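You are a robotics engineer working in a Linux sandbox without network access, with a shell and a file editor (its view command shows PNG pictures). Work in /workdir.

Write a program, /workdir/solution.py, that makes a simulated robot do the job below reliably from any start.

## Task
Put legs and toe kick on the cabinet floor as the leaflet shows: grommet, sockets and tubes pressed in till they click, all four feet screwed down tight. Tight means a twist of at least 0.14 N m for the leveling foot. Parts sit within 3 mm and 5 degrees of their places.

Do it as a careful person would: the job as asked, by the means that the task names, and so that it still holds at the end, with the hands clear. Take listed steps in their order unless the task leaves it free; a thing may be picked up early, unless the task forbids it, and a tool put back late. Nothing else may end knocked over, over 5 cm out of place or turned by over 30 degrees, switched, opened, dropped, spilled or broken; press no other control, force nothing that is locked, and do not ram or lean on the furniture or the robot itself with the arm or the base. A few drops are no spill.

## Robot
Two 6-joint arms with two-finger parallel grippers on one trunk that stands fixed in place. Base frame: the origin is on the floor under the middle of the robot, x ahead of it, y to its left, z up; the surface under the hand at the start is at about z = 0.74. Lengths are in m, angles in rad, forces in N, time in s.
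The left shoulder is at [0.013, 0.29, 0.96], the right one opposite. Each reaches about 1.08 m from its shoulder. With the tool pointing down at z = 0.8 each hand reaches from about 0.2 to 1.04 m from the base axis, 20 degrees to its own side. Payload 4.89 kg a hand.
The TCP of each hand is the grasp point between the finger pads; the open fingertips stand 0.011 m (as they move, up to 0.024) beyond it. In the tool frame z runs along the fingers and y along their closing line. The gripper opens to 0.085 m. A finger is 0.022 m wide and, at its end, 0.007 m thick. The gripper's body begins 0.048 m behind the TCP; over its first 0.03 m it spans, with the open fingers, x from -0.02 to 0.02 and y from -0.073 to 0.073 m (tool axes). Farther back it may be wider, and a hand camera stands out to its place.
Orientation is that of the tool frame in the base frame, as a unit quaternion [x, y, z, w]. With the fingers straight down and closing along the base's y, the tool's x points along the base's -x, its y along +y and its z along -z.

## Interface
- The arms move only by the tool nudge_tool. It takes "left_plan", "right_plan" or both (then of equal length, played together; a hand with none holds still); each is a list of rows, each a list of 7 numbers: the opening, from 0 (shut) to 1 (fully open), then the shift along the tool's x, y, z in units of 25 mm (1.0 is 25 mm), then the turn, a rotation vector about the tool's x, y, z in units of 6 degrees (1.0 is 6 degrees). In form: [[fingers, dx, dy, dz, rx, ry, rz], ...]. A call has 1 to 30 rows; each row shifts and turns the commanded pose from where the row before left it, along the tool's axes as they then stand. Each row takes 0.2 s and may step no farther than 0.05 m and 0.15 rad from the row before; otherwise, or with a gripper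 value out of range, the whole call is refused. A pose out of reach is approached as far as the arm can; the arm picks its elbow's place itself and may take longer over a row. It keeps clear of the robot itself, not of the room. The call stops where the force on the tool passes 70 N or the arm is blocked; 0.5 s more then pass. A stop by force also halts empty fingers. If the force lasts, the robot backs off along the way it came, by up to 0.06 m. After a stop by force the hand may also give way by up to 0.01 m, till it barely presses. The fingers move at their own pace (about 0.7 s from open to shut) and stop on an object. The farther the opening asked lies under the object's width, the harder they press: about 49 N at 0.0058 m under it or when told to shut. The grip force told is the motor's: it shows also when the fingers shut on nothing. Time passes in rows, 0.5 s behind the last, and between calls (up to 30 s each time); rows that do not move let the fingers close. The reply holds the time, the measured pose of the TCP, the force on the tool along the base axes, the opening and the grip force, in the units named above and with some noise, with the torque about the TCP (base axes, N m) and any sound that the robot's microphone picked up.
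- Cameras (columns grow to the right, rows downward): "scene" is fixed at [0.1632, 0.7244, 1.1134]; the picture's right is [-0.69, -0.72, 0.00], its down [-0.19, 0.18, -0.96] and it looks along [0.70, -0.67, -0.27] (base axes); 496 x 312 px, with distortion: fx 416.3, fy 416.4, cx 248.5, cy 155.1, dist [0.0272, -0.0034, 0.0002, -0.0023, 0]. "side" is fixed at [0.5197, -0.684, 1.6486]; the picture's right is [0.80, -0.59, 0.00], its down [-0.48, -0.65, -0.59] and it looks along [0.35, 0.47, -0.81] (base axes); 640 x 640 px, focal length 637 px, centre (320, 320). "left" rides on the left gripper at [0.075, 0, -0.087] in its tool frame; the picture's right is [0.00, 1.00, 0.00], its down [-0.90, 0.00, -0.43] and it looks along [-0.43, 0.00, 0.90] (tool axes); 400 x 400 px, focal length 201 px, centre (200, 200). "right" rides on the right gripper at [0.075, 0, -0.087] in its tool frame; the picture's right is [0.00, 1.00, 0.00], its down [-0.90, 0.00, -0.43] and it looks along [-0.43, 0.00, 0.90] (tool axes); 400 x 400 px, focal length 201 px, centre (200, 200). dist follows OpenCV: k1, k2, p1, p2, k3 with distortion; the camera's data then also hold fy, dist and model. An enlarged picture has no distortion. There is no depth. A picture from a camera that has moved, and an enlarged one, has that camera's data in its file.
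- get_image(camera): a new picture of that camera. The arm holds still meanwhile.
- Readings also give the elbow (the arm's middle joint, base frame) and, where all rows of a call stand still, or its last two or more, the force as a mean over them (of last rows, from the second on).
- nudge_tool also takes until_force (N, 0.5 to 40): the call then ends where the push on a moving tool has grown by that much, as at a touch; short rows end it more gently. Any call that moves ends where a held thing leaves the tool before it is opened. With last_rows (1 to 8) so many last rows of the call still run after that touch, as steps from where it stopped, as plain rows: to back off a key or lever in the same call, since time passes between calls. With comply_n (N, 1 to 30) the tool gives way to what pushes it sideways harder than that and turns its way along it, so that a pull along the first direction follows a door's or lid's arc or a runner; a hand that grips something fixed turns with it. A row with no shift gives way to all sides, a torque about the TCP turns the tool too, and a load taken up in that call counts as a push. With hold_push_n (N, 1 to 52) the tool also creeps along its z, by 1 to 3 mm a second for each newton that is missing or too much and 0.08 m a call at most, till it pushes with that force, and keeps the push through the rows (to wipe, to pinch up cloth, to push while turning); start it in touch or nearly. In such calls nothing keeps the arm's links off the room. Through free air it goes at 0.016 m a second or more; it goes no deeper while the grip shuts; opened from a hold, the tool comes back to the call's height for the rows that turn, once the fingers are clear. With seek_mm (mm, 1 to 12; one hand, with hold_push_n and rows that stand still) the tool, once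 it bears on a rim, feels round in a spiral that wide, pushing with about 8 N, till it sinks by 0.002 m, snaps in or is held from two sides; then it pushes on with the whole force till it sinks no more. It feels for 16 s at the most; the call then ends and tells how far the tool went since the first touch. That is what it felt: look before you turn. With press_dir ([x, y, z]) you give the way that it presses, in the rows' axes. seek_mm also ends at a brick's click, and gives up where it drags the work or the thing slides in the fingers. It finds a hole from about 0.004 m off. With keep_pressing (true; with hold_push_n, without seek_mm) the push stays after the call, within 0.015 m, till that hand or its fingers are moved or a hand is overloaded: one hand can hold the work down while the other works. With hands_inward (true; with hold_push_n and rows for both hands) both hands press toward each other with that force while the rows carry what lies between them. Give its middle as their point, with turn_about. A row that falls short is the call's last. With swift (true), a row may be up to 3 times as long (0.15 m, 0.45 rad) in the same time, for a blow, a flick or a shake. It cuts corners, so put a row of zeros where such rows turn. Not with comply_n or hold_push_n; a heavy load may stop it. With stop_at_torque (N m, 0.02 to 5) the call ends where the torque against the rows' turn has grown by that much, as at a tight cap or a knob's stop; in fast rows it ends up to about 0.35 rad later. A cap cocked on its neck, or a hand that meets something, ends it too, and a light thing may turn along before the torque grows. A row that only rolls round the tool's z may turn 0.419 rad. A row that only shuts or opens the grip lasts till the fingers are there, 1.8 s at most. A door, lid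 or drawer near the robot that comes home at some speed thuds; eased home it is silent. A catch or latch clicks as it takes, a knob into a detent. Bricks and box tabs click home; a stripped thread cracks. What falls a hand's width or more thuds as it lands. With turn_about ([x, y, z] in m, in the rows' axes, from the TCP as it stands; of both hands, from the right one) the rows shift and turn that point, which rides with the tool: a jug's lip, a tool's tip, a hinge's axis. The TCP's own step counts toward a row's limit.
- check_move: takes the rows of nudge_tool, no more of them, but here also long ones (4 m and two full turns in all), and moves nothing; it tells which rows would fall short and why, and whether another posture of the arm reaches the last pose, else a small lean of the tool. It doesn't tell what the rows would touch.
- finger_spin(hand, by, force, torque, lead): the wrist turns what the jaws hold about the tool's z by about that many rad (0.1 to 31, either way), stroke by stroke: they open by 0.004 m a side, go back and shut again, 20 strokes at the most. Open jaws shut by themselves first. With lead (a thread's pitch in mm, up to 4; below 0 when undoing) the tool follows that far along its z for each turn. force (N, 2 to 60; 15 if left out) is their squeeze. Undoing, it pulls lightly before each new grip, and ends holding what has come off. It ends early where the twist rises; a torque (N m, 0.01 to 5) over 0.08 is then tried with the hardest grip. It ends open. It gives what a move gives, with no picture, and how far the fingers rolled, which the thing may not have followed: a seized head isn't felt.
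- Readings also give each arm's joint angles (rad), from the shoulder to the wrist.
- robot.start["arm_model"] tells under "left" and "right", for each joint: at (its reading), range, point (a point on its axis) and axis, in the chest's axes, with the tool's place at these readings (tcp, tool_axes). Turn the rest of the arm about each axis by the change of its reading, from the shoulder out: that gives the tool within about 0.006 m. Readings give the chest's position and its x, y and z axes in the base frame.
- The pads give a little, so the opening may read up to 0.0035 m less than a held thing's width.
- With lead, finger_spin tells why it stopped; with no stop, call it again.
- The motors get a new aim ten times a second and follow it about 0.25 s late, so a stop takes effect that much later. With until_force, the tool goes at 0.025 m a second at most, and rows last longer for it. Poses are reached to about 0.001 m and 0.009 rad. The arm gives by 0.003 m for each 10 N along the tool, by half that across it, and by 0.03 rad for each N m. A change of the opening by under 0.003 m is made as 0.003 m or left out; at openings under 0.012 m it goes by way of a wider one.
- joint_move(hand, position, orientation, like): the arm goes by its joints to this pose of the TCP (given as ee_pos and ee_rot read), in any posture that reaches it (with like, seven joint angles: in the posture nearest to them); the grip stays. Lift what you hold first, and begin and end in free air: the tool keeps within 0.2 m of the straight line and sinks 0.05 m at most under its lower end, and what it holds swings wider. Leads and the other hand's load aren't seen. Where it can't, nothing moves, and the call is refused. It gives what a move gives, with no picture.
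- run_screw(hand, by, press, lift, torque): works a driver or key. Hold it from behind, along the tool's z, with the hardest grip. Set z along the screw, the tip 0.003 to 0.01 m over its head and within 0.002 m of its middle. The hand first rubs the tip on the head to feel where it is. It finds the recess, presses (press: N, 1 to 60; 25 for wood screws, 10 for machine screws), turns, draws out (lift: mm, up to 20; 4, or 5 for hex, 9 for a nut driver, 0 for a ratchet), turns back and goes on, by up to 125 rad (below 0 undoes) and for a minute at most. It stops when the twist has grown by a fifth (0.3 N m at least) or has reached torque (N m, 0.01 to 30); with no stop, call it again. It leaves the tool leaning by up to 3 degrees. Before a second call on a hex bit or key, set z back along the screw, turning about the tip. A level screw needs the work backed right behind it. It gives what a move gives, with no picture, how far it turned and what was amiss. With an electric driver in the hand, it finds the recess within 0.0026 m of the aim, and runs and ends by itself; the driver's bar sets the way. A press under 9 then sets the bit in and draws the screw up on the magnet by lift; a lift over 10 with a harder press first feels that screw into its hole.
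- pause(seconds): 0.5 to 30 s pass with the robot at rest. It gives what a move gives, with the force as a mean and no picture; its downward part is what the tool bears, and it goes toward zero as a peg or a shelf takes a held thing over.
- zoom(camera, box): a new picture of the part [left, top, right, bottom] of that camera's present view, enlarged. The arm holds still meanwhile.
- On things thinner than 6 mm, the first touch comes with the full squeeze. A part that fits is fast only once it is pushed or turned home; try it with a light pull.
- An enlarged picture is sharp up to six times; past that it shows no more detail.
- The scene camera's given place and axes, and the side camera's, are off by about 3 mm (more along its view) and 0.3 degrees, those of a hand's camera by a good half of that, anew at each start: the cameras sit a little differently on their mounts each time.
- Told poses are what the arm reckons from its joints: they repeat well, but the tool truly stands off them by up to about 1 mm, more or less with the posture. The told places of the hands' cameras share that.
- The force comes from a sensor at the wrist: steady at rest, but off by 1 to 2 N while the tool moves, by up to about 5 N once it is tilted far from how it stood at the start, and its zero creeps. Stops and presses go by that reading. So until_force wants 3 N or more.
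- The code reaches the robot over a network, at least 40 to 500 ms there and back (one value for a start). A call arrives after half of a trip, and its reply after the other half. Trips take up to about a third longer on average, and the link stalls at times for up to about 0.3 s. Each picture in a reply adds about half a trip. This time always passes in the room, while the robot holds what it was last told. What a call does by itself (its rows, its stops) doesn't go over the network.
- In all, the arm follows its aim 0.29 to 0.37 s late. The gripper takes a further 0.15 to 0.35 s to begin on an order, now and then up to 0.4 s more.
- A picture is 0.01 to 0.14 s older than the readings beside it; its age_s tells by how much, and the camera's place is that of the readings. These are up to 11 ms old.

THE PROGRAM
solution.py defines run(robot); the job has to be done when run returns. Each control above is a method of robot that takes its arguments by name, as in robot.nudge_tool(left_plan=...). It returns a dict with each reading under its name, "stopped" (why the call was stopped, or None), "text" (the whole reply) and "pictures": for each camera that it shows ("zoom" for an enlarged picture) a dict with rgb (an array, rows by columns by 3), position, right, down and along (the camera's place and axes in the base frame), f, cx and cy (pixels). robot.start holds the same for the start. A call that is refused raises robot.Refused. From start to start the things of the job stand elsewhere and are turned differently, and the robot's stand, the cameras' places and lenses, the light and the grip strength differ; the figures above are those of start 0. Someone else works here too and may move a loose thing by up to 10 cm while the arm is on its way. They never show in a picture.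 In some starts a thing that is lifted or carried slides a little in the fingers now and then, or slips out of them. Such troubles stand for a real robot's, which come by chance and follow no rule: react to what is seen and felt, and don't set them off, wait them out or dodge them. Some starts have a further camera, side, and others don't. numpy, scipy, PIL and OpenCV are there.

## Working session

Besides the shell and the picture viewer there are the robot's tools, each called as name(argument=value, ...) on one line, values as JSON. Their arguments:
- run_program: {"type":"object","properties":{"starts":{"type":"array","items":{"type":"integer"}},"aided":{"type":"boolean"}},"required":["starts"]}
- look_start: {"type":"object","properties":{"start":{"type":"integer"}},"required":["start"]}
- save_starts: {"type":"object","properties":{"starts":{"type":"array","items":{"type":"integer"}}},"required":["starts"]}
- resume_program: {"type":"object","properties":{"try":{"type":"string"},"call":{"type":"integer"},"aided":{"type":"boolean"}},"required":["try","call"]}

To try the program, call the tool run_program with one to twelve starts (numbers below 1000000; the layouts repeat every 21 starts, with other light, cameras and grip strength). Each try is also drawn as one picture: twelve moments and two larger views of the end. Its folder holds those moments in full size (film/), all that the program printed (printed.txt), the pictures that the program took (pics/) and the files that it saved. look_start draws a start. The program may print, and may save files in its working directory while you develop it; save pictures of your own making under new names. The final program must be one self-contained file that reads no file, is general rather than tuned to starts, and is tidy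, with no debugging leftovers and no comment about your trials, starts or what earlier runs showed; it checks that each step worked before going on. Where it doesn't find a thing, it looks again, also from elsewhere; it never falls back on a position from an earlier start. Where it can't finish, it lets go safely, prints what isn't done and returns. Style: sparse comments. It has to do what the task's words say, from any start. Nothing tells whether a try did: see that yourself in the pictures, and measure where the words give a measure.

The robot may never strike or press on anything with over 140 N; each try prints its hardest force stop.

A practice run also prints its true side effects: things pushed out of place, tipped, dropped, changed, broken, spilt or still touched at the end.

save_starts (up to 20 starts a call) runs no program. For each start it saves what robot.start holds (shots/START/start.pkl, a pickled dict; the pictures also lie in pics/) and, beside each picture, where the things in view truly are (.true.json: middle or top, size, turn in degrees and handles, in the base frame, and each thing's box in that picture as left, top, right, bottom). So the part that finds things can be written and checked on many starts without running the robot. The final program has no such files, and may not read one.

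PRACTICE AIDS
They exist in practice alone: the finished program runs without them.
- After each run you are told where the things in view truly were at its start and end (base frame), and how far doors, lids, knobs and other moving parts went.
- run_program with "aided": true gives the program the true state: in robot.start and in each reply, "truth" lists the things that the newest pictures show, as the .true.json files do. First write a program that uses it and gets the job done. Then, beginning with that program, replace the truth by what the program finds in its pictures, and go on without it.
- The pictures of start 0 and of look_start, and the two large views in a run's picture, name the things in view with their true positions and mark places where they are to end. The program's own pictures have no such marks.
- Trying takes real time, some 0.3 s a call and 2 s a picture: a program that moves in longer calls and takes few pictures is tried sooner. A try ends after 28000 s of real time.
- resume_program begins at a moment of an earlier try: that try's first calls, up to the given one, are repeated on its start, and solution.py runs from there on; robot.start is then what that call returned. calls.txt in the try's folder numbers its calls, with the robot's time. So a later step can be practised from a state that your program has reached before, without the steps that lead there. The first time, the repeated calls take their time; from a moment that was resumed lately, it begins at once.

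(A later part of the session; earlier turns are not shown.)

```bash
cd /workdir && cat src/f_plan.py src/g_arm.py
```

```text
# ---------------------------------------------------------------- planning

HOVER = 0.05
LEANS = np.array([0, 10, 20, 28, 36, 45, 54, 70, 90, 110, 125, 135, 144]) * DEG
Grasp = namedtuple("Grasp", "tool width opening cost")
Stance = namedtuple("Stance", "cost tool")
Move = namedtuple("Move", "cost arm thing grasp pick put goal final")


class Thing:
    def __init__(self, shape, T, seen_from=0.0, sightings=1):
        self.shape, self.T, self.seen_from, self.sightings = shape, T, seen_from, sightings
        self.fitted, self.last_view, self.failed = False, None, []

    @property
    def middle(self):
        return carry(self.T, self.shape.middle)

    @property
    def blocks(self):
        return [(self.T @ T, half, radius) for T, half, radius in self.shape.blocks]

    @property
    def screens(self):
        """Groups of points whose hulls hide what lies behind the thing."""
        return [carry(T, corners(*zip(-half - [r, r, 0], half + [r, r, 0]))) for T, half, r in self.blocks]


class Solids:
    """Blocks over a level floor, for asking how much room is left."""

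    def __init__(self, blocks, floor):
        self.frames = np.array([inverse(T) for T, _, _ in blocks])
        self.halves, self.radii = np.array([b[1] for b in blocks])[:, None], np.array([b[2] for b in blocks])[:, None]
        self.floor = floor

    def distances(self, points):
        x, y, z = np.moveaxis(np.abs(carry_each(self.frames, points)) - self.halves, -1, 0)
        across = np.where((x > 0) & (y > 0), np.hypot(x, y), np.maximum(x, y)) - self.radii
        return np.where((across > 0) & (z > 0), np.hypot(across, z), np.maximum(across, z)).min(axis=0)

    def room(self, arm, T, opening, load=None):
        """The least gap that the arm leaves at a pose; below 0 if it collides or can't reach."""
        balls = arm.balls(T, opening, load)
        if balls is None or lowest_point(*balls) < self.floor or arm.meets_other(*balls):
            return -1.0
        return (self.distances(balls[0]) - balls[1]).min()


def lowest_point(points, radii):
    return (points[:, 2] - radii * np.where(radii > 0.02, 1.2, 1)).min()


def lean_of(T):
    return np.arccos(np.clip(-T[2, 2], -1, 1))


def backed(T, rise=HOVER):
    """The tool drawn back along its own axis."""
    return shifted(T, T[:3, 2] * rise / T[2, 2])


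def round_grasps(shape, final):
    """Ways to hold a turned part, leant about the closing line: (tool, width, cost)."""
    def both_ways(lean, at, depth, cost=0.0, width=shape.width, aside=0.0):
        for side in (1, -1) if lean else (1,):
            R = aimed(0, side * lean)
            yield pose(Z * at + (depth - fingertip(width)) * R[:, 2] - side * aside * R[:, 0], R), width, cost

    lowest = 0.004 if shape is GROMMET and not final else shape.lowest
    for lean in LEANS[LEANS <= (shape.steepest if final else np.pi)]:
        sin, cos = np.sin(lean), np.cos(lean)
        if shape is TUBE and lean > 30 * DEG:
            yield from both_ways(lean, shape.grip_at, (0.0128 - 0.011 * abs(cos)) / sin)
            if not final:
                yield from both_ways(lean, shape.grip_at + 0.02 * cos, (0.006 - 0.011 * abs(cos)) / sin, 1.5)
        elif cos > 0.5 and (depth := (shape.grip_at - lowest - 0.011 * sin) / cos) > 0.0025:
            yield from both_ways(lean, shape.grip_at, min(depth, 0.018))
        elif not final:
            yield from both_ways(lean, shape.brim, 0.008, 0.5, shape.brim_width)
            if cos < -0.5:
                yield from both_ways(lean, shape.brim - 0.003, 0.0035, 1.5, shape.brim_width, 0.007)


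def kick_grasps(final):
    """Ways to hold the toe kick: by the board's faces, or by a ring to stand it up."""
    for roll in (np.eye(3), turn(Z * np.pi)):
        for lean, along in itertools.product(np.array([0, 12, -12, 25, -25]) * DEG, (0, 0.04, -0.04)):
            R = aimed(0, lean) @ roll
            yield pose([along, 0, 0.064] + (0.018 - fingertip(KICK.width)) * R[:, 2], R), KICK.width, 1.5 * (along != 0)
        for ring, lean in itertools.product([] if final else KICK.rings, LEANS[LEANS > 25 * DEG]):
            R = aimed(-np.pi / 2, lean) @ roll
            yield pose(ring + (0.012 - fingertip(2 * KICK.rim)) * R[:, 2], R), 2 * KICK.rim, 0.5


@functools.cache
def grasps(shape, final):
    """Each way to hold a part, as the tool's pose in the part's frame, with a wide and a narrow opening."""
    return [Grasp(tool, width, round(width + spare, 4), cost + tight)
            for tool, width, cost in (kick_grasps(final) if shape is KICK else round_grasps(shape, final))
            for spare, tight in ((0.02, 0), (0.01, 1.2))]


def stances(arm, shape, T, grasp, solids, rise):
    """The tool poses from which the arm can take or leave a part at T, best first."""
    spins = [0] if shape is KICK else range(0, 360, 10) if upright(T) else [0, 7, 14, -7, -14, 180, 187, 194, 173, 166]
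    tools = [T @ pose(Z * 0, turn(Z * spin * DEG)) @ grasp.tool for spin in spins]
    found = []
    for tool in tools:
        q = arm.kin.solve(tool) if lean_of(tool) < 56 * DEG else None
        if q is None or arm.kin.solve(shifted(tool, Z * rise)) is None:
            continue
        room = solids.room(arm, tool, grasp.opening)
        for other in (backed(tool, 0.02), backed(tool), shifted(tool, Z * 0.02), shifted(tool, Z * rise)):
            room = min(room, solids.room(arm, other, grasp.opening)) if room > 0.003 else room
        if room > 0.003:
            strain = ramp(q[2], 0.6, 0.2) + ramp(abs(q[5]), 2.2, 3) / 2 + abs(q[5]) / 20 + abs(q[4] - np.pi / 2) / 4
            found.append(Stance(3 * ramp(room, 0.015, 0.003) ** 2 + strain + lean_of(tool) + abs(tool[2, 1]), tool))
    return sorted(found, key=lambda stance: stance.cost)


class Bench:
    """What stands on the bench, and the moves that can be made among it."""

    def __init__(self, panel, arms):
        self.panel, self.arms = panel, arms
        self.things, self.fixtures, self.screens, self.kick_axis = [], [], [], np.zeros(3)
        self.known_ground = list(carry(panel, corners((-0.13, 0.13), (-0.18, 0.18), [0])))

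    def add_leaflet(self, edge):
        sheet = edge @ pose(Z * 0, turn(Y * LEAFLET_LEAN)) @ pose(Z * LEAFLET_HALF[2])
        half = LEAFLET_HALF + 0.015 * Y
        self.fixtures.append((sheet, half, 0))
        self.screens.append(np.vstack([carry(sheet, corners(*zip(-half, half))),
                                       carry(edge, corners([0.2], (-half[1], half[1]), [0]))]))

    def seat(self, shape, hole):
        if shape is KICK:
            return self.panel @ pose((HOLES[3, 0] - KICK.rings[0, 1]) * X, turn(-Z * np.pi / 2))
        return pose(carry(self.panel, HOLES[hole] + Z * shape.seat))

    def loose(self, shape):
        return [thing for thing in self.things if thing.shape is shape and not thing.fitted]

    def forget(self, thing):
        if thing.shape is KICK:
            self.kick_axis = thing.T[:3, 0]
        self.things = [other for other in self.things if other is not thing]

    def hiding(self, things):
        return self.screens + [points for thing in things for points in thing.screens]

    def ground(self, point):
        return self.panel[2, 3] if over_panel(self.panel, point) else TABLE

    def solids(self, floor, *without):
        blocks = self.fixtures + [b for thing in self.things if thing not in without for b in thing.blocks]
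        if floor != self.panel[2, 3]:
            jig = [self.panel @ pose(PANEL_MIDDLE + corner - 0.001 * Z) for corner in corners((-0.107, 0.107), (-0.147, 0.147), [0])]
            blocks += [(self.panel @ pose(PANEL_MIDDLE), PANEL_HALF, 0)] + [(T, (0.036, 0.036, 0.008), 0) for T in jig]
        return Solids(blocks, floor)

    def route(self, arm, goal):
        """A path of tool poses to the goal, raised only as far as the things in the way need."""
        thing, opening, load, margin = None, arm.opening, None, 0.016
        if arm.load:
            thing, opening = arm.load.thing, arm.load.grasp.width
            load = carry(inverse(arm.load.grasp.tool), thing.shape.hull)
            margin = 0.03 if thing.shape is KICK else 0.02
        ends = [arm.balls(T, opening, load) for T in (arm.aim, goal)]
        if any(balls is None for balls in ends):
            raise Trouble(f"the {arm.side} arm is out of its range")
        solids = self.solids(min(TABLE + 0.045, *[lowest_point(*balls) - 0.004 for balls in ends]), thing)
        margin = min(margin, *[solids.room(arm, T, opening, load) - 0.002 for T in (arm.aim, goal)])
        low = min(arm.aim[2, 3], goal[2, 3])
        for inward, rise in itertools.product((0, 0.1), (0, 0.015, 0.03, 0.05, 0.075, 0.1, 0.13, 0.17, 0.22)):
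            stops = [arm.kin.within_reach(shifted(T, Z * max(0, low + rise - T[2, 3]) - X * inward)) for T in (arm.aim, goal)]
            if any(T is None for T in stops):
                continue
            joints = [arm.kin.solve(T) for T in (arm.aim, *stops, goal)]
            if any(q is None for q in joints):
                break
            legs = [[arm.kin.forward(q) for q in np.linspace(a, b, 2 + int(norm(b - a) / 0.018))]
                    for a, b in zip(joints, joints[1:]) if norm(b - a) > 1e-3]
            if all(solids.room(arm, T, opening, load) >= margin for leg in legs for T in leg):
                return [T for leg in legs for T in thinned(leg, 0.026 if thing else 0.042)] + [goal]
        raise Trouble(f"no clear way for the {arm.side} arm")

    def staging(self, thing, goal, rest):
        """Free places to put a part down for a new grasp, as (point, yaw), nearest to its way first."""
        shape, known = thing.shape, carry(inverse(self.panel), self.known_ground)[:, :2]
        low, high = known.min(axis=0), known.max(axis=0)
        spots = carry(self.panel, corners(np.arange(low[0], high[0], 0.03), np.arange(low[1], high[1], 0.03), [0]))
        spots = [p * [1, 1, 0] + Z * TABLE for p in spots if not over_panel(self.panel, p, 0.03)]
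        turned = shape is KICK or not upright(resting(shape, rest, spots[0], 0))
        if not turned:
            spots += list(carry(self.panel, [(0, 0.07, 0), (0, -0.07, 0), (0.07, 0, 0), (-0.07, 0, 0)]))

        def detour(p):
            stretch = min(norm((p - arm.kin.base)[:2]) for arm in self.arms)
            return norm(p - thing.middle) + norm(p - goal[:3, 3]) + 3 * max(0, stretch - 0.72)

        used = []
        for p in sorted(spots, key=detour):
            if len(used) >= 16 or any(norm(p - other) < 0.055 for other in used):
                continue
            solids = self.solids(p[2], thing)
            for yaw in np.arange(0, 360, 30 if turned else 360) * DEG:
                hull = carry(resting(shape, rest, p, yaw), shape.hull)
                spread = carry(inverse(self.panel), hull)[:, :2]
                on_bench = np.all((spread > low - 0.04) & (spread < high + 0.04))
                if on_bench and solids.distances(hull).min() > (0.025 if p[2] == TABLE else 0.011):
                    used += [] if used and used[-1] is p else [p]
                    yield p, yaw

    def options(self, thing, T, final, picking):
        """For each arm and grasp, a function that gives the best stance at T, or None."""
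        solids = self.solids(self.ground(carry(T, thing.shape.middle)), thing)
        rise = HOVER if picking or not final else thing.shape.entry + 0.025

        @functools.cache
        def best(arm, index):
            return next(iter(stances(arm, thing.shape, T, grasps(thing.shape, final)[index], solids, rise)), None)

        return best

    def cheapest(self, thing, picks, puts, goal, final):
        """The best move of a thing to the goal, or None."""
        moves = []
        for arm in self.arms:
            for index, grasp in enumerate(grasps(thing.shape, final)):
                pick = picks(arm, index)
                put = pick and puts(arm, index)
                if put:
                    failures = sum(2 * (move.arm is arm and move.grasp is grasp) + 0.5 for move in thing.failed)
                    cost = pick.cost + put.cost + grasp.cost + failures + (thing.sightings < 2)
                    moves.append(Move(cost, arm, thing, grasp, pick.tool, put.tool, goal, final))
        return min(moves, key=lambda move: move.cost, default=None)

    def relays(self, thing, goal, rest):
        """Moves that put a thing down in one of its rests, from where a new grasp takes it further."""
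        picks, seats = self.options(thing, thing.T, False, True), self.options(thing, goal, True, False)
        if not self.cheapest(thing, picks, picks, goal, False):
            return
        final = rest == 0
        for spot in self.staging(thing, goal, rest):
            stage, onward = resting(thing.shape, rest, *spot), goal if final else resting(thing.shape, 0, *spot)
            first = self.cheapest(thing, picks, self.options(thing, stage, False, False), stage, False)
            puts = seats if final else self.options(thing, onward, False, False)
            second = first and self.cheapest(thing, self.options(thing, stage, final, True), puts, onward, final)
            if second:
                yield first._replace(cost=first.cost + second.cost + 1.5)

    def plan(self, shape, goal):
        """The next move that brings a part of this shape to the goal, straight or by way of new grasps."""
        things = self.loose(shape)
        found = [move for thing in things if (move := self.cheapest(
            thing, self.options(thing, thing.T, True, True), self.options(thing, goal, True, False), goal, True))]
        if all(move.cost > 6 for move in found):
            found += [move for thing in things for move in itertools.islice(self.relays(thing, goal, 0), 6)]
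        if shape is not TUBE and not found:
            found += [move for thing in things for move in itertools.islice(self.relays(thing, goal, 2), 6)]
        return min(found, key=lambda move: move.cost, default=None)

    def stroke(self, foot):
        """The best way to turn a foot: the arm, the tool's pose where a stroke begins, and the stroke's angle."""
        solids, best = self.solids(self.panel[2, 3], foot), (0, None)
        centre, sink = foot.T[:3, 3], THREAD_PITCH * (THREAD_TURNS + 0.5)
        for arm, grasp in itertools.product(self.arms, grasps(FOOT, True)):
            if grasp.cost:
                continue
            run, roll = [], None
            for spin in np.arange(0, -720, -10) * DEG:
                tool = turned_about(foot.T @ grasp.tool, centre, Z * spin)
                room = min(solids.room(arm, T, grasp.opening) for T in (tool, shifted(tool, -Z * sink), backed(tool, 0.03)))
                before, roll = roll, arm.kin.solve(tool)[5] if room > 0.004 else None
                if roll is None or before is None or abs(roll - before) > 1:
                    run = []
                run.append(tool)
                angle = min((len(run) - 1) // 3 * 30, 270) * DEG
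                worth = np.sqrt(angle) * (1 - lean_of(tool) / 2)
                if worth > best[0] + 1e-6:
                    best = worth, (arm, grasp, run[0], angle)
        return best[1]


def thinned(path, step=0.042):
    """Picks from a dense path as few poses as keep each row short enough."""
    kept = [path[0]]
    for T, following in zip(path[1:], path[2:]):
        shift, angle = gap(kept[-1], following)
        if shift > step or angle > 0.14:
            kept.append(T)
    return kept + [path[-1]]


# ---------------------------------------------------------------- moving

class Lost(Trouble):
    """The held part has left the fingers."""


class Arm:
    """One arm. It keeps track of its commanded pose, aim, since rows are steps from there."""

    def __init__(self, robot, side):
        self.robot, self.side, self.reading = robot, side, robot.start
        self.kin = Kinematics(robot.start["arm_model"][side], np.array(robot.start["chest position"]))
        self.outward = 1 if side == "left" else -1
        self.aim, self.opening, self.correction = self.tool, FULL_OPEN, np.eye(4)
        self.load, self.clicked = None, False
        self.home = pose([0.58, 0.5 * self.outward, 1.03], aimed(0))
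        points, radii = self.balls(self.home, FULL_OPEN)
        self.other_at_home = points[radii > 0.02] * [1, -1, 1], radii[radii > 0.02]

    def balls(self, T, opening, load=None):
        """The arm and its load at a pose, as centres and radii; None if the pose is out of reach."""
        q = self.kin.solve(T)
        if q is None:
            return None
        (hand, hand_radii), (links, link_radii) = hand_balls(opening), self.kin.balls(q)
        held = np.zeros((0, 3)) if load is None else carry(T, load)
        return np.vstack([carry(T, hand), links, held]), np.r_[hand_radii, link_radii, np.zeros(len(held))]

    def meets_other(self, points, radii):
        across = points[:, 1] * self.outward < -0.2
        centres, sizes = self.other_at_home
        return across.any() and (cdist(points[across], centres) - radii[across, None] - sizes).min() < 0.05

    def read(self, name):
        return np.array(self.reading[f"{self.side}_{name}"], float)

    @property
    def tool(self):
        return pose(self.read("ee_pos"), Rotation.from_quat(self.read("ee_rot")).as_matrix())

    @property
    def force(self):
        return self.read("contact_force")

    @property
    def width(self):
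        return float(self.read("gripper_width"))

    def twist(self, point):
        """The torque on the hand about the upright through a point."""
        return (self.read("moment") + cross(self.read("ee_pos") - point, self.force))[2]

    def take(self, reply):
        self.reading = reply
        self.clicked |= any(sound in str(reply.get("heard")) for sound in ("snap", "click"))
        if reply["stopped"]:
            self.aim = self.tool
        if self.load and self.width < self.load.grasp.width - 0.01:
            name, self.load = self.load.thing.shape.name, None
            raise Lost(f"the {name} slipped out of the fingers")

    def follow(self, path, **stops):
        """Runs through tool poses, one a row. Tells whether it got to the end without a stop."""
        for first in range(0, len(path), 30):
            piece = [self.aim] + path[first:first + 30]
            steps = [inverse(A) @ B for A, B in zip(piece, piece[1:])]
            rows = [np.r_[min(1, self.opening / FULL_OPEN), S[:3, 3] / 0.025, rotvec(S[:3, :3]) / (6 * DEG)].tolist()
                    for S in steps]
            try:
                reply = self.robot.nudge_tool(**{self.side + "_plan": rows}, **stops)
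            except self.robot.Refused as refusal:
                raise Trouble(f"a move was refused: {refusal}") from None
            self.aim = piece[-1]
            self.take(reply)
            if reply["stopped"]:
                return False
        return True

    def glide(self, path):
        """Follows a path through free air, and eases aim toward the pose that was reached."""
        if not self.follow(path):
            raise Trouble(f"the {self.side} arm was stopped: {self.reading['stopped']}")
        shift, angle = gap(self.aim, self.tool)
        far = shift > 0.002 or angle > 0.015
        self.aim = self.tool if far else between(self.aim, self.tool, shift / 3.5 + 1e-9)[0]

    def straight(self, goal, step=0.02):
        self.glide(between(self.aim, goal, step))

    def feel(self, goal, force):
        """Moves slowly toward the goal; tells whether it got there without a touch."""
        return self.follow(between(self.aim, goal, 0.005), until_force=force)

    def jaws(self, opening):
        self.opening = opening
        self.follow([self.aim])

    def rest(self, seconds=0.5):
        self.take(self.robot.pause(seconds=seconds))

    def look(self):
        self.rest()
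        picture = self.robot.zoom(camera=self.side, box=[0, 0, 400, 400])["pictures"]["zoom"]
        return View(picture, self.read("ee_pos"), self.width, self.correction)

    def press(self, base, most, deepest):
        """Pushes down harder step by step until a click is heard, then takes the load off again."""
        for _ in range(12):
            push = self.force[2] - base[2]
            if self.clicked or push > most - 3 or self.tool[2, 3] < deepest:
                break
            if not self.follow(between(self.aim, shifted(self.aim, -Z * GIVE * min(10, most - push)), 0.002)):
                break
        self.unload(base)

    def unload(self, base):
        for _ in range(4):
            push = self.force[2] - base[2]
            if push < 4:
                break
            self.follow(between(self.aim, shifted(self.aim, Z * GIVE * 0.8 * (push - 1)), 0.004))

    def let_go(self, opening):
        self.load = None
        self.jaws(opening)
        self.aim = self.tool
        self.straight(backed(self.aim), 0.0125)
```

```bash
cd /workdir && cat src/h_job.py dv.py t6.py t11.py
```

```text
# ---------------------------------------------------------------- the job

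# Places to look from, for the left hand: x, y, z, heading and lean in degrees. The right hand mirrors them.
OVERVIEW = [(0.76, 0.42, 1.05, 0, 0), (0.92, 0.36, 1.02, 0, 15), (0.78, 0.2, 1.05, 0, 0)]
ELSEWHERE = [(0.66, 0.3, 1.02, 0, 0), (0.7, 0.02, 1.05, 0, 0), (0.8, 0.28, 1.02, 90, 0), (0.9, 0.5, 1.0, 0, 15),
             (0.8, 0.4, 1.02, -90, 0), (0.92, 0.15, 1.02, 0, 20), (0.66, 0.55, 1.02, 0, 0), (0.8, 0.1, 1.02, -90, 0)]
PANEL_VIEWS = [(0, 0), (0, 25), (80, 0), (-90, 0), (-100, -25), (-170, -20)]
STEPS = [(GROMMET, [0]), (SOCKET, [1, 2, 3, 4]), (TUBE, [1, 2, 3, 4]), (KICK, [0]), (FOOT, [1, 2, 3, 4])]


class Job:
    def __init__(self, robot):
        self.arms = [Arm(robot, "left"), Arm(robot, "right")]
        self.bench, self.tumbled = None, False
        self.to_do = [(shape, hole) for shape, holes in STEPS for hole in holes]

    # ---- getting about

    def move_to(self, arm, goal):
        if self.bench:
            arm.glide(self.bench.route(arm, goal))
        else:
            joints = np.linspace(arm.kin.solve(arm.aim), arm.kin.solve(goal), 150)
            arm.glide(thinned([arm.kin.forward(q) for q in joints]))

    def park(self, arm):
        if gap(arm.aim, arm.home)[0] > 0.02:
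            self.move_to(arm, arm.home)

    def travel(self, arm, goal):
        self.park(self.arms[arm is self.arms[0]])
        self.move_to(arm, goal)

    def look_from(self, arm, x, y, z, heading, lean):
        arm.opening = FULL_OPEN
        T = pose([x, y * arm.outward, z], aimed(heading * arm.outward * DEG, lean * DEG))
        self.travel(arm, arm.kin.within_reach(T))
        return arm.look()

    def look_at(self, arm, point, distance, heading=0, lean=0):
        arm.opening = FULL_OPEN
        R = aimed(heading * arm.outward * DEG, lean * DEG)
        T = arm.kin.within_reach(pose(point - R @ (distance * unit(Z - 0.2 * X) + CAMERA_MOUNT[:3, 3]), R))
        if T is None or self.bench and self.bench.solids(TABLE).room(arm, T, FULL_OPEN) < 0.02:
            raise Trouble("no pose to look from")
        self.travel(arm, T)
        return arm.look()

    # ---- finding things

    def survey(self):
        """Finds the panel, calibrates both cameras on it, and finds the leaflet and the parts."""
        panel, overviews, closeups, panels = None, [], [], []
        for arm in self.arms:
            views = [self.look_from(arm, *place) for place in OVERVIEW]
            further = (self.look_from(arm, *place) for place in ELSEWHERE[1:])
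            found = (find_panel(view) for view in itertools.chain(views[::-1], further))
            panel = next((T for T in found if T is not None), None) if panel is None else panel
            if panel is None:
                raise Trouble("the panel was not found")
            near = [self.look_at(arm, panel[:3, 3], 0.29, *angles) for angles in PANEL_VIEWS]
            arm.correction, panel = calibrate(near, panel)
            for view in views + near:
                view.correct(arm.correction)
            overviews, closeups, panels = overviews + views, closeups + near, panels + [panel]
        self.bench = Bench(between(*panels, gap(*panels)[0] / 1.5 + 1e-9)[0], self.arms)
        self.bench.add_leaflet(find_leaflet(overviews + closeups, self.bench.panel)[1])
        kick = self.find_toe_kick(itertools.chain(overviews, self.views()), 6)
        self.bench.fixtures.append((kick.T @ pose(0.006 * Z), (0.09, 0.03, 0.014), 0))
        for view in overviews + closeups[::6]:
            self.notice(view)
        self.search()
        self.bench.known_ground += [thing.middle for thing in self.bench.things if thing.sightings > 1]

    def views(self, near=None):
        """Views of the bench from one place after another, beginning with those of a point."""
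        arms = sorted(self.arms, key=lambda arm: 0 if near is None else -arm.outward * near[1])
        looks = [] if near is None else [(self.look_at, arms[0], near * [1, 1, 0] + Z * TABLE, 0.33, heading, lean)
                                         for heading, lean in ((0, 10), (80, 0), (-90, 0))]
        looks += [(self.look_from, arm, *place) for arm in arms for place in OVERVIEW + ELSEWHERE]
        for look, *where in looks:
            try:
                view = look(*where)
            except Trouble:
                self.back_off()
            else:
                yield view

    def find_toe_kick(self, views, least):
        """Gathers views till they show the toe kick. Its ends look alike, so it is taken to have turned the least."""
        bench, seen = self.bench, []
        for view in views:
            seen.append(view)
            if len(seen) >= least:
                merit, T = find_kick(seen[-6:], bench.panel, bench.hiding(thing for thing in bench.things if thing.fitted))
                if merit > 1.85:
                    if T[:3, 0] @ bench.kick_axis + T[2, 2] / 2 < 0:
                        T = turned_about(T, carry(T, KICK.middle), np.pi * T[:3, 1])
                    bench.things.append(Thing(KICK, T, sightings=least))
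                    return bench.things[-1]
        raise Trouble("the toe kick was not found")

    def search(self, near=None):
        """Looks about until every part that is still needed has been seen from two places."""
        bench, wanted, views = self.bench, [shape for shape, _ in self.to_do], self.views(near)

        def short_of(shape):
            return sum(thing.sightings > 1 for thing in bench.loose(shape)) < wanted.count(shape)

        if short_of(KICK):
            self.find_toe_kick(views, 3)
        while any(map(short_of, wanted)) and (view := next(views, None)):
            self.notice(view)
        bench.things = [thing for thing in bench.things if thing.sightings > 1 or short_of(thing.shape)]

    def look_again(self, thing):
        self.bench.forget(thing)
        self.search(thing.middle)

    def notice(self, view, near=None):
        """Brings the list of loose parts up to date with a view."""
        bench = self.bench
        fixed = [thing for thing in bench.things if thing.fitted or thing.shape is KICK]
        screens = bench.hiding(fixed)

        def wanted(point):
            return near is None or norm((point - near)[:2]) < 0.17

        known = [thing for thing in bench.things if thing not in fixed]
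        for shape, T, _ in find_rounds(view, bench.panel, screens, wanted, self.tumbled):
            seen = Thing(shape, T, norm(carry(T, shape.middle) - view.eye))
            if bench.solids(TABLE, *known).distances(seen.middle[None])[0] < 0.008:
                continue
            same = [thing for thing in known if overlap(shape, T, thing.shape, thing.T)]
            if not same:
                seen.last_view = view
                bench.things.append(seen)
                known.append(seen)
                continue
            thing = min(same, key=lambda thing: (thing.shape is not shape, norm(thing.middle - seen.middle)))
            thing.sightings += thing.shape is shape
            if seen.seen_from < max(thing.seen_from, 0.25) or norm(thing.middle - seen.middle) > 0.015:
                thing.shape, thing.T, thing.seen_from = shape, T, seen.seen_from
            thing.last_view = view
        plastic = np.maximum.reduce(list(paints(view, bench.panel).values()))
        for thing in known:
            outline = carry(thing.T, thing.shape.middle + 0.7 * (thing.shape.hull - thing.shape.middle))
            if view.shown(outline) > 0.9 and sample(plastic, view.project(outline)).mean() < 0.3:
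                bench.things.remove(thing)

    def confirm(self, move):
        """Looks at a part from just above it. Gives the pose to take it from, or None if it needs a new plan."""
        arm, thing, before = move.arm, move.thing, move.thing.T
        arm.opening = FULL_OPEN
        self.travel(arm, backed(move.pick))
        shape, view = thing.shape, arm.look()
        if shape is KICK:
            thing.T, strength = fit(KICK, before, view, [0.008 * X, 0.008 * Y], [0.05 * Z])
            thing.last_view = view if strength > 0.7 else None
            self.debug = strength
        else:
            self.notice(view, thing.middle)
        if thing.last_view is not view:
            self.look_again(thing)
            return None
        shift, angle = gap(before @ pose(shape.middle), thing.T @ pose(shape.middle))
        pick = thing.T @ inverse(before) @ move.pick
        solids = self.bench.solids(self.bench.ground(thing.middle), thing)
        room = min(solids.room(arm, T, move.grasp.opening) for T in (pick, backed(pick, 0.02), shifted(pick, Z * HOVER)))
        return pick if thing.shape is shape and shift < 0.012 and angle < 0.2 and room > 0.002 else None

    # ---- handling

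    def pick_up(self, move):
        arm, name = move.arm, move.thing.shape.name
        arm.opening = move.grasp.opening
        arm.glide(between(arm.aim, backed(move.pick)) + [backed(move.pick)] * 2)
        arm.feel(move.pick, 7)
        if gap(arm.tool, move.pick)[0] > 0.002:
            arm.straight(backed(move.pick))
            raise Trouble(f"the hand met something on its way to the {name}")
        arm.jaws(0)
        arm.rest()
        if abs(arm.width - (move.grasp.width - 0.001)) > 0.003:
            arm.let_go(move.grasp.opening)
            raise Trouble(f"the fingers did not close on the {name}")
        arm.load = move
        arm.straight(shifted(move.pick, Z * HOVER), 0.01)

    def put_down(self, move, put, goal):
        arm, thing = move.arm, move.thing
        self.travel(arm, shifted(put, Z * HOVER))
        arm.straight(shifted(put, 0.02 * Z))
        base = arm.force
        arm.feel(shifted(put, -0.006 * Z), 4)
        arm.unload(base)
        thing.T, thing.seen_from = goal, 1.0
        arm.let_go(move.grasp.opening)
        if thing.shape is KICK:
            self.look_again(thing)

    def lower_in(self, arm, put, entry):
        """Lowers the held part into its seat; tells whether it has passed the seat's mouth."""
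        above = shifted(put, Z * (entry + 0.012))
        arm.straight(above, 0.008)
        base = arm.force
        arm.follow([shifted(arm.aim, (above - arm.tool)[:3, 3] * [1, 1, 0])])
        for force in (5, 7, 9):
            arm.feel(shifted(arm.aim, Z * (put[2, 3] - 0.002 - force * GIVE - arm.aim[2, 3])), force)
            if arm.tool[2, 3] - put[2, 3] < 0.006:
                break
            arm.follow(between(arm.aim, shifted(arm.aim, -Z * force * GIVE), 0.002))
            aside = (arm.force - base) * [1, 1, 0]
            arm.follow([shifted(arm.aim, 0.001 * unit(aside) * ramp(norm(aside), 0.7, 2))])
            arm.unload(base)
        return arm.tool[2, 3] - put[2, 3] < 0.7 * entry, base

    def insert(self, move):
        """Puts the held part in its seat. A part that has slid in the fingers is off along the pads, so feel there first."""
        arm, thing, shape = move.arm, move.thing, move.thing.shape
        self.travel(arm, shifted(move.put, Z * (shape.entry + 0.025)))
        across = move.put[:3, 1]
        arm.clicked = False
        for along_pads, across_pads in ((0, 0), (3, 0), (-3, 0), (6, 0), (-6, 0), (0, 3), (0, -3)):
            put = shifted(move.put, (along_pads * cross(across, Z) + across_pads * across) / 1000)
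            entered, base = self.lower_in(arm, put, shape.entry)
            arm.unload(base) if shape in (KICK, FOOT) or not entered else arm.press(base, 56, put[2, 3] - 0.006)
            if entered:
                thing.T, thing.fitted = move.goal, True
                arm.let_go(move.grasp.opening)
                return
            arm.straight(shifted(put, Z * (shape.entry + 0.012)), 0.008)
        arm.straight(shifted(move.put, Z * (shape.entry + 0.025)))
        raise Trouble(f"the {shape.name} would not go into its seat")

    def make(self, move):
        """Carries a move out. A part that can't be left at its goal is put back."""
        self.pick_up(move)
        try:
            if move.final:
                self.insert(move)
            else:
                self.put_down(move, move.put, move.goal)
        except Trouble:
            if move.arm.load:
                self.back_off()
                self.put_down(move, move.pick, move.thing.T)
                self.tumbled = True
            raise

    def back_off(self):
        """Lifts a low hand off whatever it may have met."""
        for arm in self.arms:
            if arm.aim[2, 3] < TABLE + 0.2:
                arm.follow(between(arm.aim, backed(arm.aim, 0.03), 0.008), until_force=15)

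    def screw(self, foot):
        """Turns a foot down its thread, stroke by stroke, until it is tight."""
        plan = self.bench.stroke(foot)
        if plan is None:
            raise Trouble("no arm can turn the foot")
        arm, grasp, start, stroke = plan
        centre, turned = foot.T[:3, 3], 0.0

        def at(angle, wound):
            return shifted(turned_about(start, centre, -Z * angle), -Z * THREAD_PITCH * min(THREAD_TURNS, wound / (2 * np.pi)))

        arm.opening = grasp.opening
        self.travel(arm, backed(start, 0.03))
        if not arm.feel(start, 7):
            raise Trouble("the hand met something on its way to the foot")
        while turned < 2 * np.pi * (THREAD_TURNS + 2):
            arm.jaws(FOOT.width - 0.0035)
            arm.rest()
            base, angles = arm.twist(centre), [0.0]
            while angles[-1] < stroke:
                near_end = turned + angles[-1] > 2 * np.pi * (THREAD_TURNS - 0.4)
                angles.append(min(stroke, angles[-1] + (0.025 if near_end else 0.12)))
            if not arm.follow([at(a, turned + a) for a in angles[1:]], stop_at_torque=0.2):
                for _ in range(12):
                    arm.rest()
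                    if arm.twist(centre) - base > 0.3:
                        self.debug = (turned + (0.5 - rotvec(arm.tool[:3, :3] @ start[:3, :3].T)[2]) % (2 * np.pi) - 0.5) / (2 * np.pi), arm.twist(centre) - base
                        foot.T = shifted(foot.T, -Z * THREAD_PITCH * THREAD_TURNS)
                        arm.let_go(grasp.opening)
                        return
                    arm.follow([turned_about(arm.aim, centre, -Z * 0.01)])
            swung = (0.5 - rotvec(arm.tool[:3, :3] @ start[:3, :3].T)[2]) % (2 * np.pi) - 0.5
            turned += max(swung, 0.2)
            arm.jaws(grasp.opening)
            arm.glide([at(a, turned) for a in np.linspace(swung, 0, 2 + int(abs(swung) / 0.14))])
        arm.let_go(grasp.opening)
        raise Trouble("the foot did not come tight")

    def next_move(self, shape, goal):
        """Plans a move; as long as there is none, looks at the bench again."""
        def places():
            return np.round([thing.T[:3, 2:] * 100 for thing in self.bench.loose(shape)]).tolist()

        planned_for, move, views = places(), self.bench.plan(shape, goal), self.views()
        while move is None and (view := next(views, None)):
            self.tumbled = True
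            self.notice(view)
            if places() != planned_for:
                planned_for, move = places(), self.bench.plan(shape, goal)
        return move

    def fit_part(self, shape, hole):
        goal = self.bench.seat(shape, hole)
        for _ in range(16):
            move = self.next_move(shape, goal)
            if move is None:
                raise Trouble(f"no {shape.name} was found within reach")
            try:
                pick = self.confirm(move)
                if pick is not None:
                    self.make(move._replace(pick=pick))
            except Lost as lost:
                print(f"Looking again: {lost}.")
                self.tumbled = True
                move.thing.T = move.arm.aim @ inverse(move.grasp.tool)
                move.arm.rest(2)
                self.back_off()
                self.look_again(move.thing)
            except Trouble as trouble:
                print(f"Trying again: {trouble}.")
                move.thing.failed.append(move)
                self.back_off()
            if move.thing.fitted:
                if shape is FOOT:
                    self.screw(move.thing)
                return
        raise Trouble(f"the {shape.name} could not be brought to its place")

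    def inspect(self):
        for arm in self.arms:
            for heading, lean in ((0, 25), (80, 0)):
                with contextlib.suppress(Trouble):
                    self.look_at(arm, self.bench.panel[:3, 3] + 0.05 * Z, 0.3, heading, lean)

    def work(self):
        self.survey()
        while self.to_do:
            self.fit_part(*self.to_do[0])
            self.to_do.pop(0)
        self.inspect()
        for arm in self.arms:
            self.park(arm)


def run(robot):
    Job(robot).work()
import glob,pickle,json
src=''.join(open(f).read() for f in sorted(glob.glob('/workdir/src/*.py')))
exec(compile(src,'solution','exec'))
np.set_printoptions(precision=4,suppress=True,linewidth=170)
def draw(view,items,k=2,gain=1.0,mask=True):
    im=np.clip(255*(view.rgb/255)**gain,0,255).astype(np.uint8)[:,:,::-1]
    im=cv2.resize(im,None,fx=k,fy=k,interpolation=cv2.INTER_CUBIC)
    if mask:
        cs,_=cv2.findContours(cv2.resize((view.free>0.5).astype(np.uint8),None,fx=k,fy=k,interpolation=cv2.INTER_NEAREST),cv2.RETR_LIST,cv2.CHAIN_APPROX_NONE); cv2.drawContours(im,cs,-1,(255,100,0),1)
    for it in items:
        shape,T=it[:2]
        o=Outline(shape,T,view)
        for p,ou in zip((view.project(o.points[o.seen])+0.5)*k-0.5,o.outer[o.seen]): cv2.circle(im,tuple((p*16).round().astype(int).tolist()),12,(0,0,255) if ou else (0,255,0),-1,cv2.LINE_AA,4)
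        if len(it)>2: cv2.putText(im,it[2],tuple(((view.project(T[:3,3]))*k+[-25,-12*k]).astype(int).tolist()),0,0.45,(255,0,255),1)
    return im
def grid(ims,cols,out='/workdir/view/a.png'):
    ims=list(ims)+[ims[0]*0]*(-len(ims)%cols)
    cv2.imwrite(out,np.vstack([np.hstack(ims[i:i+cols]) for i in range(0,len(ims),cols)]))

def mk(e,C=np.eye(4)): return View(e['pic'],e['read'][e['cam']+'_ee_pos'],e['read'][e['cam']+'_gripper_width'],C)

def load(run):
    d=pickle.load(open(f'/workdir/runs/{run}/log.pkl','rb'))
    if isinstance(d,list): return d
    for e in d['log']:
        if e['pic']['rgb'].ndim<3: e['pic']['rgb']=cv2.imdecode(e['pic']['rgb'],1)
    return d['log']
SH={s.name:s for s in (GROMMET,SOCKET,TUBE,FOOT,KICK)}
from dv import *
import sys
ims=[]
for a in sys.argv[1:]:
    run,i=a.split(':'); e=load(run)[int(i)]; v=mk(e,e['C'])
    items=[(SH[e['load']],v.tool@e['hold'])] if e['load'] else [(SH[n],T) for n,T,f in e['things']]
    ims.append(draw(v,items,2,0.8)[150:750,100:700] if e['load'] else cv2.resize(draw(v,items,2,0.8),(600,600),interpolation=cv2.INTER_AREA))
grid(ims,min(3,len(ims)))
from dv import *
import time,sys
L=pickle.load(open('runs/011_start3/log.pkl','rb')); e=L['log'][30]
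class R:
    start=pickle.load(open('shots/3/start.pkl','rb'))
arms=[Arm(R,'left'),Arm(R,'right')]
def bench():
    B=Bench(e['panel'],arms); B.add_leaflet(pickle.load(open('lf.pkl','rb'))[3][0]); K=pickle.load(open('lf.pkl','rb'))[3][1]
    B.fixtures.append((K@pose(Z*0.006),(0.09,0.03,0.014),0))
    for n,T,f in L['log'][19]['things']: B.known_ground.append(T[:3,3])
    for n,T,f in e['things']:
        if n!='toe kick' and (f or n=='foot'): t=Thing(SH[n],T,sightings=3); t.fitted=f; B.things.append(t)
    return B
cases=[pose([0.855,0.128,0.801],turn(Z*9*DEG)@turn(X*94*DEG))@pose([0,-0.026,-0.0375])]
cases+=[resting(KICK,2,np.array([0.85,-0.4,TABLE]),y*DEG) for y in (0,90,180,270)]+[resting(KICK,1,np.array([0.85,-0.4,TABLE]),0.3)]
for T in cases:
    B=bench(); k=Thing(KICK,T,sightings=3); B.things.append(k); out=[]; t0=time.time()
    for i in range(4):
        m=B.plan(KICK,B.seat(KICK,0))
        if m is None: out.append('FAIL'); break
        a=m.arm; a.opening=m.grasp.opening; r=''; a.aim=a.home; a.load=None
        try: B.route(a,backed(m.pick))
        except Trouble: r+='R1'
        a.aim=shifted(m.pick,Z*HOVER); a.load=m
        try: P=B.route(a,shifted(m.put,Z*(KICK.entry+0.025 if m.final else HOVER))); r+=f' top {max(p[2,3] for p in P):.2f}'
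        except Trouble: r+='R2'
        a.load=None; k.T=m.goal
        out.append(f"{a.side[0]}{m.cost:.0f}:{lean_of(m.pick)/DEG:.0f}>{lean_of(m.put)/DEG:.0f} w{m.grasp.width} at {k.middle[:2].round(2)} yaw {np.arctan2(k.T[1,0],k.T[0,0])/DEG:.0f} tilt {np.arccos(k.T[2,2])/DEG:.0f} {r} |")
        if m.final: break
    print(*out,round(time.time()-t0))
```

```bash
cd /workdir && python3 sm.py 012; grep -n -E "PLAN|plan|confirm|LOOK|search|DONE|!!" runs/012_start8/trace.txt | tail -60 | cut -c1-230
```

```text
start1 <#103 Lost the grommet> [0] G0 <#139 Lost the socket> [0,0,0,0] S1 <#192 Lost the socket> [0,0,103] S2 x S3 relay <#265 Lost the socket> [53] re relay re re relay re re relay re re relay re re relay re re relay re re relay re re S4
start4 <#73 Lost the grommet> [0] G0 <#110 Lost the socket> [0,0,0,103] S1 S2 S3 relay re relay re relay re relay re relay re noplan S4
start5 <#73 Lost the grommet> [0] G0 <#116 Lost the socket> [0,0] S1 <#232 Lost the socket> [105] noplan noplan S2
start6 G0 S1 <#146 Lost the socket> [0,0,0] S2 S3 S4 T1 re relay <#243 Lost the tube> [90,90,90] relay T2 relay <#292 Lost the tube> [90,90] relay T3 noplan noplan noplan re noplan re noplan re noplan re noplan re noplan noplan re noplan re noplan noplan re noplan noplan T4
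start7 <#65 Lost the grommet> [0] G0 S1 S2 S3 S4 <#198 Lost the tube> [90,90,90,90] re T1 relay <#243 Lost the tube> [90,90,90] relay T2 relay re T3 relay <#312 Lost the tube> [90] relay T4 <#365 Lost the toe kick> [58] noplan T0
start8 G0 S1 S2 S3 <#143 Lost the socket> [0] S4 T1 T2 T3 re relay re re relay re re relay re re relay re re relay re re relay re re relay re re relay re T4
start10 <#91 Lost the grommet> [0] G0 S1 <#146 Lost the socket> [0,0] S2 S3 S4 T1 <#314 the fingers did not close on the tube> T2 re re relay re re relay re re relay re re relay re re relay re re relay re re relay re re T3
start11 nc G0 S1 S2 <#128 Lost the socket> [0,0] S3 S4 T1 <#250 Lost the tube> [90,90,90] T2 re <#290 Lost the tube> [90,90] re <#309 Lost the tube> [90,90] re re relay re re relay re re relay re T3 relay re re relay re re relay re re relay re re relay re re relay re re relay re re relay re re T4
319:[ 574.3 #234] = plan right tube at [ 0.83  -0.469  0.755] cost 3.2 lean 0>0 open 0.05 to [ 0.715  -0.2996  0.755 ] final=False
322:[ 583.2 #237]   LOOK 30
323:[ 583.2 #237] = confirm REPLAN [ 0.8276 -0.4674  0.755 ] TRUE d=[-0.6 -0.6  0. ] yaw=140.0 tilt=90 est 90 
324:[ 583.2 #237] PLAN 
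325:[ 583.2 #237] = plan right tube at [ 0.828 -0.467  0.755] cost 1.9 lean 45>45 open 0.05 to [ 0.7699 -0.1651  0.7633] final=True
328:[ 590.0 #240]   LOOK 31
329:[ 590.0 #240] = confirm REPLAN [ 0.8307 -0.4698  0.755 ] TRUE d=[-3.7  1.8  0. ] yaw=140.0 tilt=90 est 90 
330:[ 590.0 #240] PLAN 
331:[ 590.0 #240] = plan right tube at [ 0.831 -0.47   0.755] cost 3.2 lean 0>0 open 0.05 to [ 0.715  -0.2996  0.755 ] final=False
334:[ 598.8 #243]   LOOK 32
335:[ 598.8 #243] = confirm REPLAN [ 0.8278 -0.4674  0.755 ] TRUE d=[-0.8 -0.6  0. ] yaw=140.0 tilt=90 est 90 
336:[ 598.8 #243] PLAN 
337:[ 598.8 #243] = plan right tube at [ 0.828 -0.467  0.755] cost 1.9 lean 45>45 open 0.05 to [ 0.7699 -0.1651  0.7633] final=True
340:[ 605.5 #246]   LOOK 33
341:[ 605.5 #246] = confirm REPLAN [ 0.8306 -0.4698  0.755 ] TRUE d=[-3.6  1.8  0. ] yaw=140.0 tilt=90 est 90 
342:[ 605.5 #246] PLAN 
343:[ 605.5 #246] = plan right tube at [ 0.831 -0.47   0.755] cost 3.2 lean 0>0 open 0.05 to [ 0.715  -0.2996  0.755 ] final=False
346:[ 614.6 #249]   LOOK 34
347:[ 614.6 #249] = confirm REPLAN [ 0.8276 -0.4674  0.755 ] TRUE d=[-0.6 -0.6  0. ] yaw=140.0 tilt=90 est 90 
348:[ 614.6 #249] PLAN 
349:[ 614.6 #249] = plan right tube at [ 0.828 -0.467  0.755] cost 1.9 lean 45>45 open 0.05 to [ 0.7699 -0.1651  0.7633] final=True
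352:[ 621.3 #252]   LOOK 35
353:[ 621.3 #252] = confirm REPLAN [ 0.8305 -0.4696  0.755 ] TRUE d=[-3.5  1.6  0. ] yaw=140.0 tilt=90 est 90 
354:[ 621.3 #252] PLAN 
355:[ 621.3 #252] = plan right tube at [ 0.831 -0.47   0.755] cost 3.2 lean 0>0 open 0.05 to [ 0.715  -0.2996  0.755 ] final=False
358:[ 630.5 #255]   LOOK 36
359:[ 630.5 #255] = confirm REPLAN [ 0.8276 -0.4674  0.755 ] TRUE d=[-0.6 -0.6  0. ] yaw=140.0 tilt=90 est 90 
360:[ 630.5 #255] PLAN 
361:[ 630.5 #255] = plan right tube at [ 0.828 -0.467  0.755] cost 1.9 lean 45>45 open 0.05 to [ 0.7699 -0.1651  0.7633] final=True
364:[ 637.4 #258]   LOOK 37
365:[ 637.4 #258] = confirm REPLAN [ 0.8308 -0.4699  0.755 ] TRUE d=[-3.8  1.9  0. ] yaw=140.0 tilt=90 est 90 
366:[ 637.4 #258] PLAN 
367:[ 637.4 #258] = plan right tube at [ 0.831 -0.47   0.755] cost 3.2 lean 0>0 open 0.05 to [ 0.715  -0.2996  0.755 ] final=False
370:[ 646.3 #261]   LOOK 38
371:[ 646.3 #261] = confirm REPLAN [ 0.8277 -0.4673  0.755 ] TRUE d=[-0.7 -0.7  0. ] yaw=140.0 tilt=90 est 90 
372:[ 646.3 #261] PLAN 
373:[ 646.3 #261] = plan right tube at [ 0.828 -0.467  0.755] cost 1.9 lean 45>45 open 0.05 to [ 0.7699 -0.1651  0.7633] final=True
376:[ 652.9 #264]   LOOK 39
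377:[ 652.9 #264] = confirm REPLAN [ 0.8308 -0.4701  0.755 ] TRUE d=[-3.8  2.1  0. ] yaw=140.0 tilt=90 est 90 
378:[ 652.9 #264] PLAN 
379:[ 652.9 #264] = plan right tube at [ 0.831 -0.47   0.755] cost 3.2 lean 0>0 open 0.05 to [ 0.715  -0.2996  0.755 ] final=False
382:[ 662.0 #267]   LOOK 40
383:[ 662.0 #267] = confirm REPLAN [ 0.8276 -0.4674  0.755 ] TRUE d=[-0.6 -0.6  0. ] yaw=140.0 tilt=90 est 90 
384:[ 662.0 #267] PLAN 
385:[ 662.0 #267] = plan right tube at [ 0.828 -0.467  0.755] cost 1.9 lean 45>45 open 0.05 to [ 0.7699 -0.1651  0.7633] final=True
388:[ 668.6 #270]   LOOK 41
389:[ 668.6 #270] = confirm REPLAN [ 0.8311 -0.4701  0.755 ] TRUE d=[-4.1  2.1  0. ] yaw=140.0 tilt=90 est 90 
390:[ 668.6 #270] PLAN 
391:[ 668.6 #270] = plan right tube at [ 0.831 -0.47   0.755] cost 3.2 lean 0>0 open 0.05 to [ 0.715  -0.2996  0.755 ] final=False
394:[ 677.8 #273]   LOOK 42
395:[ 677.8 #273] = confirm REPLAN [ 0.8279 -0.4674  0.755 ] TRUE d=[-0.9 -0.6  0. ] yaw=140.0 tilt=90 est 90 
396:[ 677.8 #273] PLAN 
397:[ 677.8 #273] = plan right tube at [ 0.828 -0.467  0.755] cost 1.9 lean 45>45 open 0.05 to [ 0.7699 -0.1651  0.7633] final=True
400:[ 684.7 #276]   LOOK 43
401:[ 684.7 #276] = confirm REPLAN [ 0.8313 -0.4702  0.755 ] TRUE d=[-4.3  2.2  0. ] yaw=140.0 tilt=90 est 90 
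402:[ 684.7 #276] PLAN 
403:[ 684.7 #276] = plan right tube at [ 0.831 -0.47   0.755] cost 3.2 lean 0>0 open 0.05 to [ 0.715  -0.2996  0.755 ] final=False
406:[ 694.4 #279]   LOOK 44
407:[ 694.4 #279] = confirm REPLAN [ 0.8276 -0.4674  0.755 ] TRUE d=[-0.6 -0.6  0. ] yaw=140.0 tilt=90 est 90 
408:[ 694.4 #279] DONE tube 4
```

View /workdir/start0/pics/000_side.png

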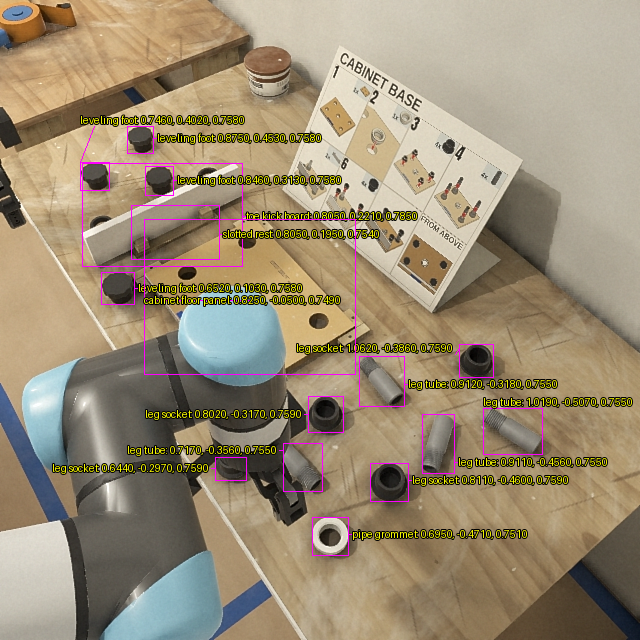

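```bash
cd /workdir && grep -n -E "plan|confirm|LOOK|search|DONE|!!" runs/012_start4/trace.txt | tail -32 | head -14 | cut -c1-200; echo; grep -n -E "plan|confirm|LOOK|search|DONE|!!" runs/012_start1/trace.txt | tail -12 | cut -c1-200; echo;  grep -n -E "= plan|confirm|search|DONE|!!" runs/012_start5/trace.txt | tail -8 | cut -c1-300; echo;  grep -n -E "= plan|confirm|search|DONE|!!" runs/012_start6/trace.txt | tail -8 | cut -c1-200; echo;  grep -n -E "= plan|confirm|search|DONE|!!|kick" runs/012_start7/trace.txt | tail -8 | cut -c1-200
```

```text
360:[ 780.6 #332]     LOOK 77
362:[ 787.8 #335]     LOOK 78
364:[ 794.6 #338]     LOOK 79
366:[ 804.5 #341]     LOOK 80
368:[ 810.6 #344]     LOOK 81
370:[ 818.8 #347]     LOOK 82
371:[ 818.8 #347]   = search 
372:[ 818.8 #347] = confirm REPLAN [ 0.715  -0.1811  0.7654] TRUE d=[-0.  -0.9 -0.4] yaw=-141.0 tilt=103 est 105 
374:[ 818.8 #347] = plan None
376:[ 828.0 #350] LOOK 83
378:[ 834.4 #353] LOOK 84
380:[ 840.5 #356] LOOK 85
382:[ 846.4 #359] LOOK 86
384:[ 852.2 #362] LOOK 87

474:[ 929.6 #402] = confirm REPLAN [ 0.7711 -0.1663  0.7776] TRUE d=[-1.1  2.3 -1.6] yaw=86.0 tilt=53 est 0 
476:[ 929.6 #402] = plan right socket at [ 0.77  -0.161  0.784] cost 3.8 lean 53>54 open 0.062 to [ 0.6858 -0.5123  0.74  ] final=False
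479:[ 947.8 #405]   LOOK 93
480:[ 947.8 #405] = confirm REPLAN [ 0.7711 -0.1657  0.7776] TRUE d=[-1.1  1.7 -1.6] yaw=86.0 tilt=53 est 0 
482:[ 947.8 #405] = plan right socket at [ 0.771 -0.166  0.778] cost 0.0 lean 0>0 open 0.062 to [ 0.7702 -0.1652  0.7461] final=True
485:[ 956.1 #408]   LOOK 94
488:[ 960.5 #411]     LOOK 95
490:[ 967.9 #414]     LOOK 96
492:[ 978.0 #417]     LOOK 97
493:[ 978.0 #417]   = search [ 0.769 -0.161  0.784] 105 TRUE d=[ 0.7 -2.5 -7.6] yaw=86.0 tilt=53
494:[ 978.0 #417] = confirm REPLAN [ 0.7711 -0.1657  0.7776] TRUE d=[-1.1  1.7 -1.6] yaw=86.0 tilt=53 est 0 
495:[ 978.0 #417] DONE socket 4

228:[ 515.7 #223] DONE socket 1
230:[ 515.7 #223] = plan right socket at [ 0.964 -0.263  0.76 ] cost 0.6 lean 10>10 open 0.062 to [ 0.9505 -0.1651  0.7464] final=True
234:[ 521.5 #226] = confirm ok [ 0.964  -0.2633  0.7595] TRUE d=[ 0.   1.3 -0.5] yaw=-146.0 tilt=0 est 0 
243:[ 535.4 #232]   !! Lost the socket slipped out of the fingers
298:[ 735.0 #310] = search [ 0.899 -0.255  0.765] 105 TRUE d=[-1.7 -0.6 -0.4] yaw=-38.0 tilt=105
300:[ 735.0 #310] = plan None
324:[ 821.9 #343] = plan None
348:[ 916.5 #377] DONE socket 2

687:[1488.3 #632] = plan None
704:[1538.7 #654] = plan None
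731:[1625.6 #691] = plan right tube at [ 0.715 -0.056  0.773] cost 2.9 lean 45>45 open 0.05 to [ 0.7701 -0.1654  0.7634] final=True
736:[1636.5 #694]   = search [ 0.799 -0.228  0.755] 90 TRUE d=[ 0.1 -0.4  0. ] yaw=89.0 tilt=90
737:[1636.5 #694] = confirm REPLAN [ 0.7145 -0.0556  0.7734] TRUE d=[ 56.5 119.6  33.6] yaw=-165.0 tilt=0 est 90 
739:[1636.5 #694] = plan None
756:[1688.6 #716] = plan None
788:[1800.0 #762] DONE tube 4

472:[ 881.2 #355] = plan left toe kick at [0.773 0.287 0.787] cost 0.1 lean 0>0 open 0.036 to [ 0.731  -0.0004  0.7578] final=True
477:[ 890.9 #359] = confirm ok [0.7727 0.2866 0.7869] TRUE d=[ 0.4 -0.3 -2.2] yaw=-9.0 tilt=0 est 0 1.183956595500324
486:[ 909.0 #365]   !! Lost the toe kick slipped out of the fingers
523:[1080.4 #414]   = find_toe_kick ([0.93, 0.93, 0.85, 0.82, 0.81, 0.81, 0.79, 0.78], [2.24, 2.25, 1.62, 1.53]) TRUE d=[-1.2 -3.3 -7.3] yaw=3.0 tilt=58 est 57
524:[1080.4 #414] = search [0.778 0.324 0.801] 57 TRUE d=[-1.2 -3.3 -7.3] yaw=3.0 tilt=58
526:[1080.4 #414] = plan None
572:[1249.7 #481] DONE toe kick 0
588:<run_path>.Trouble: no toe kick was found within reach
```

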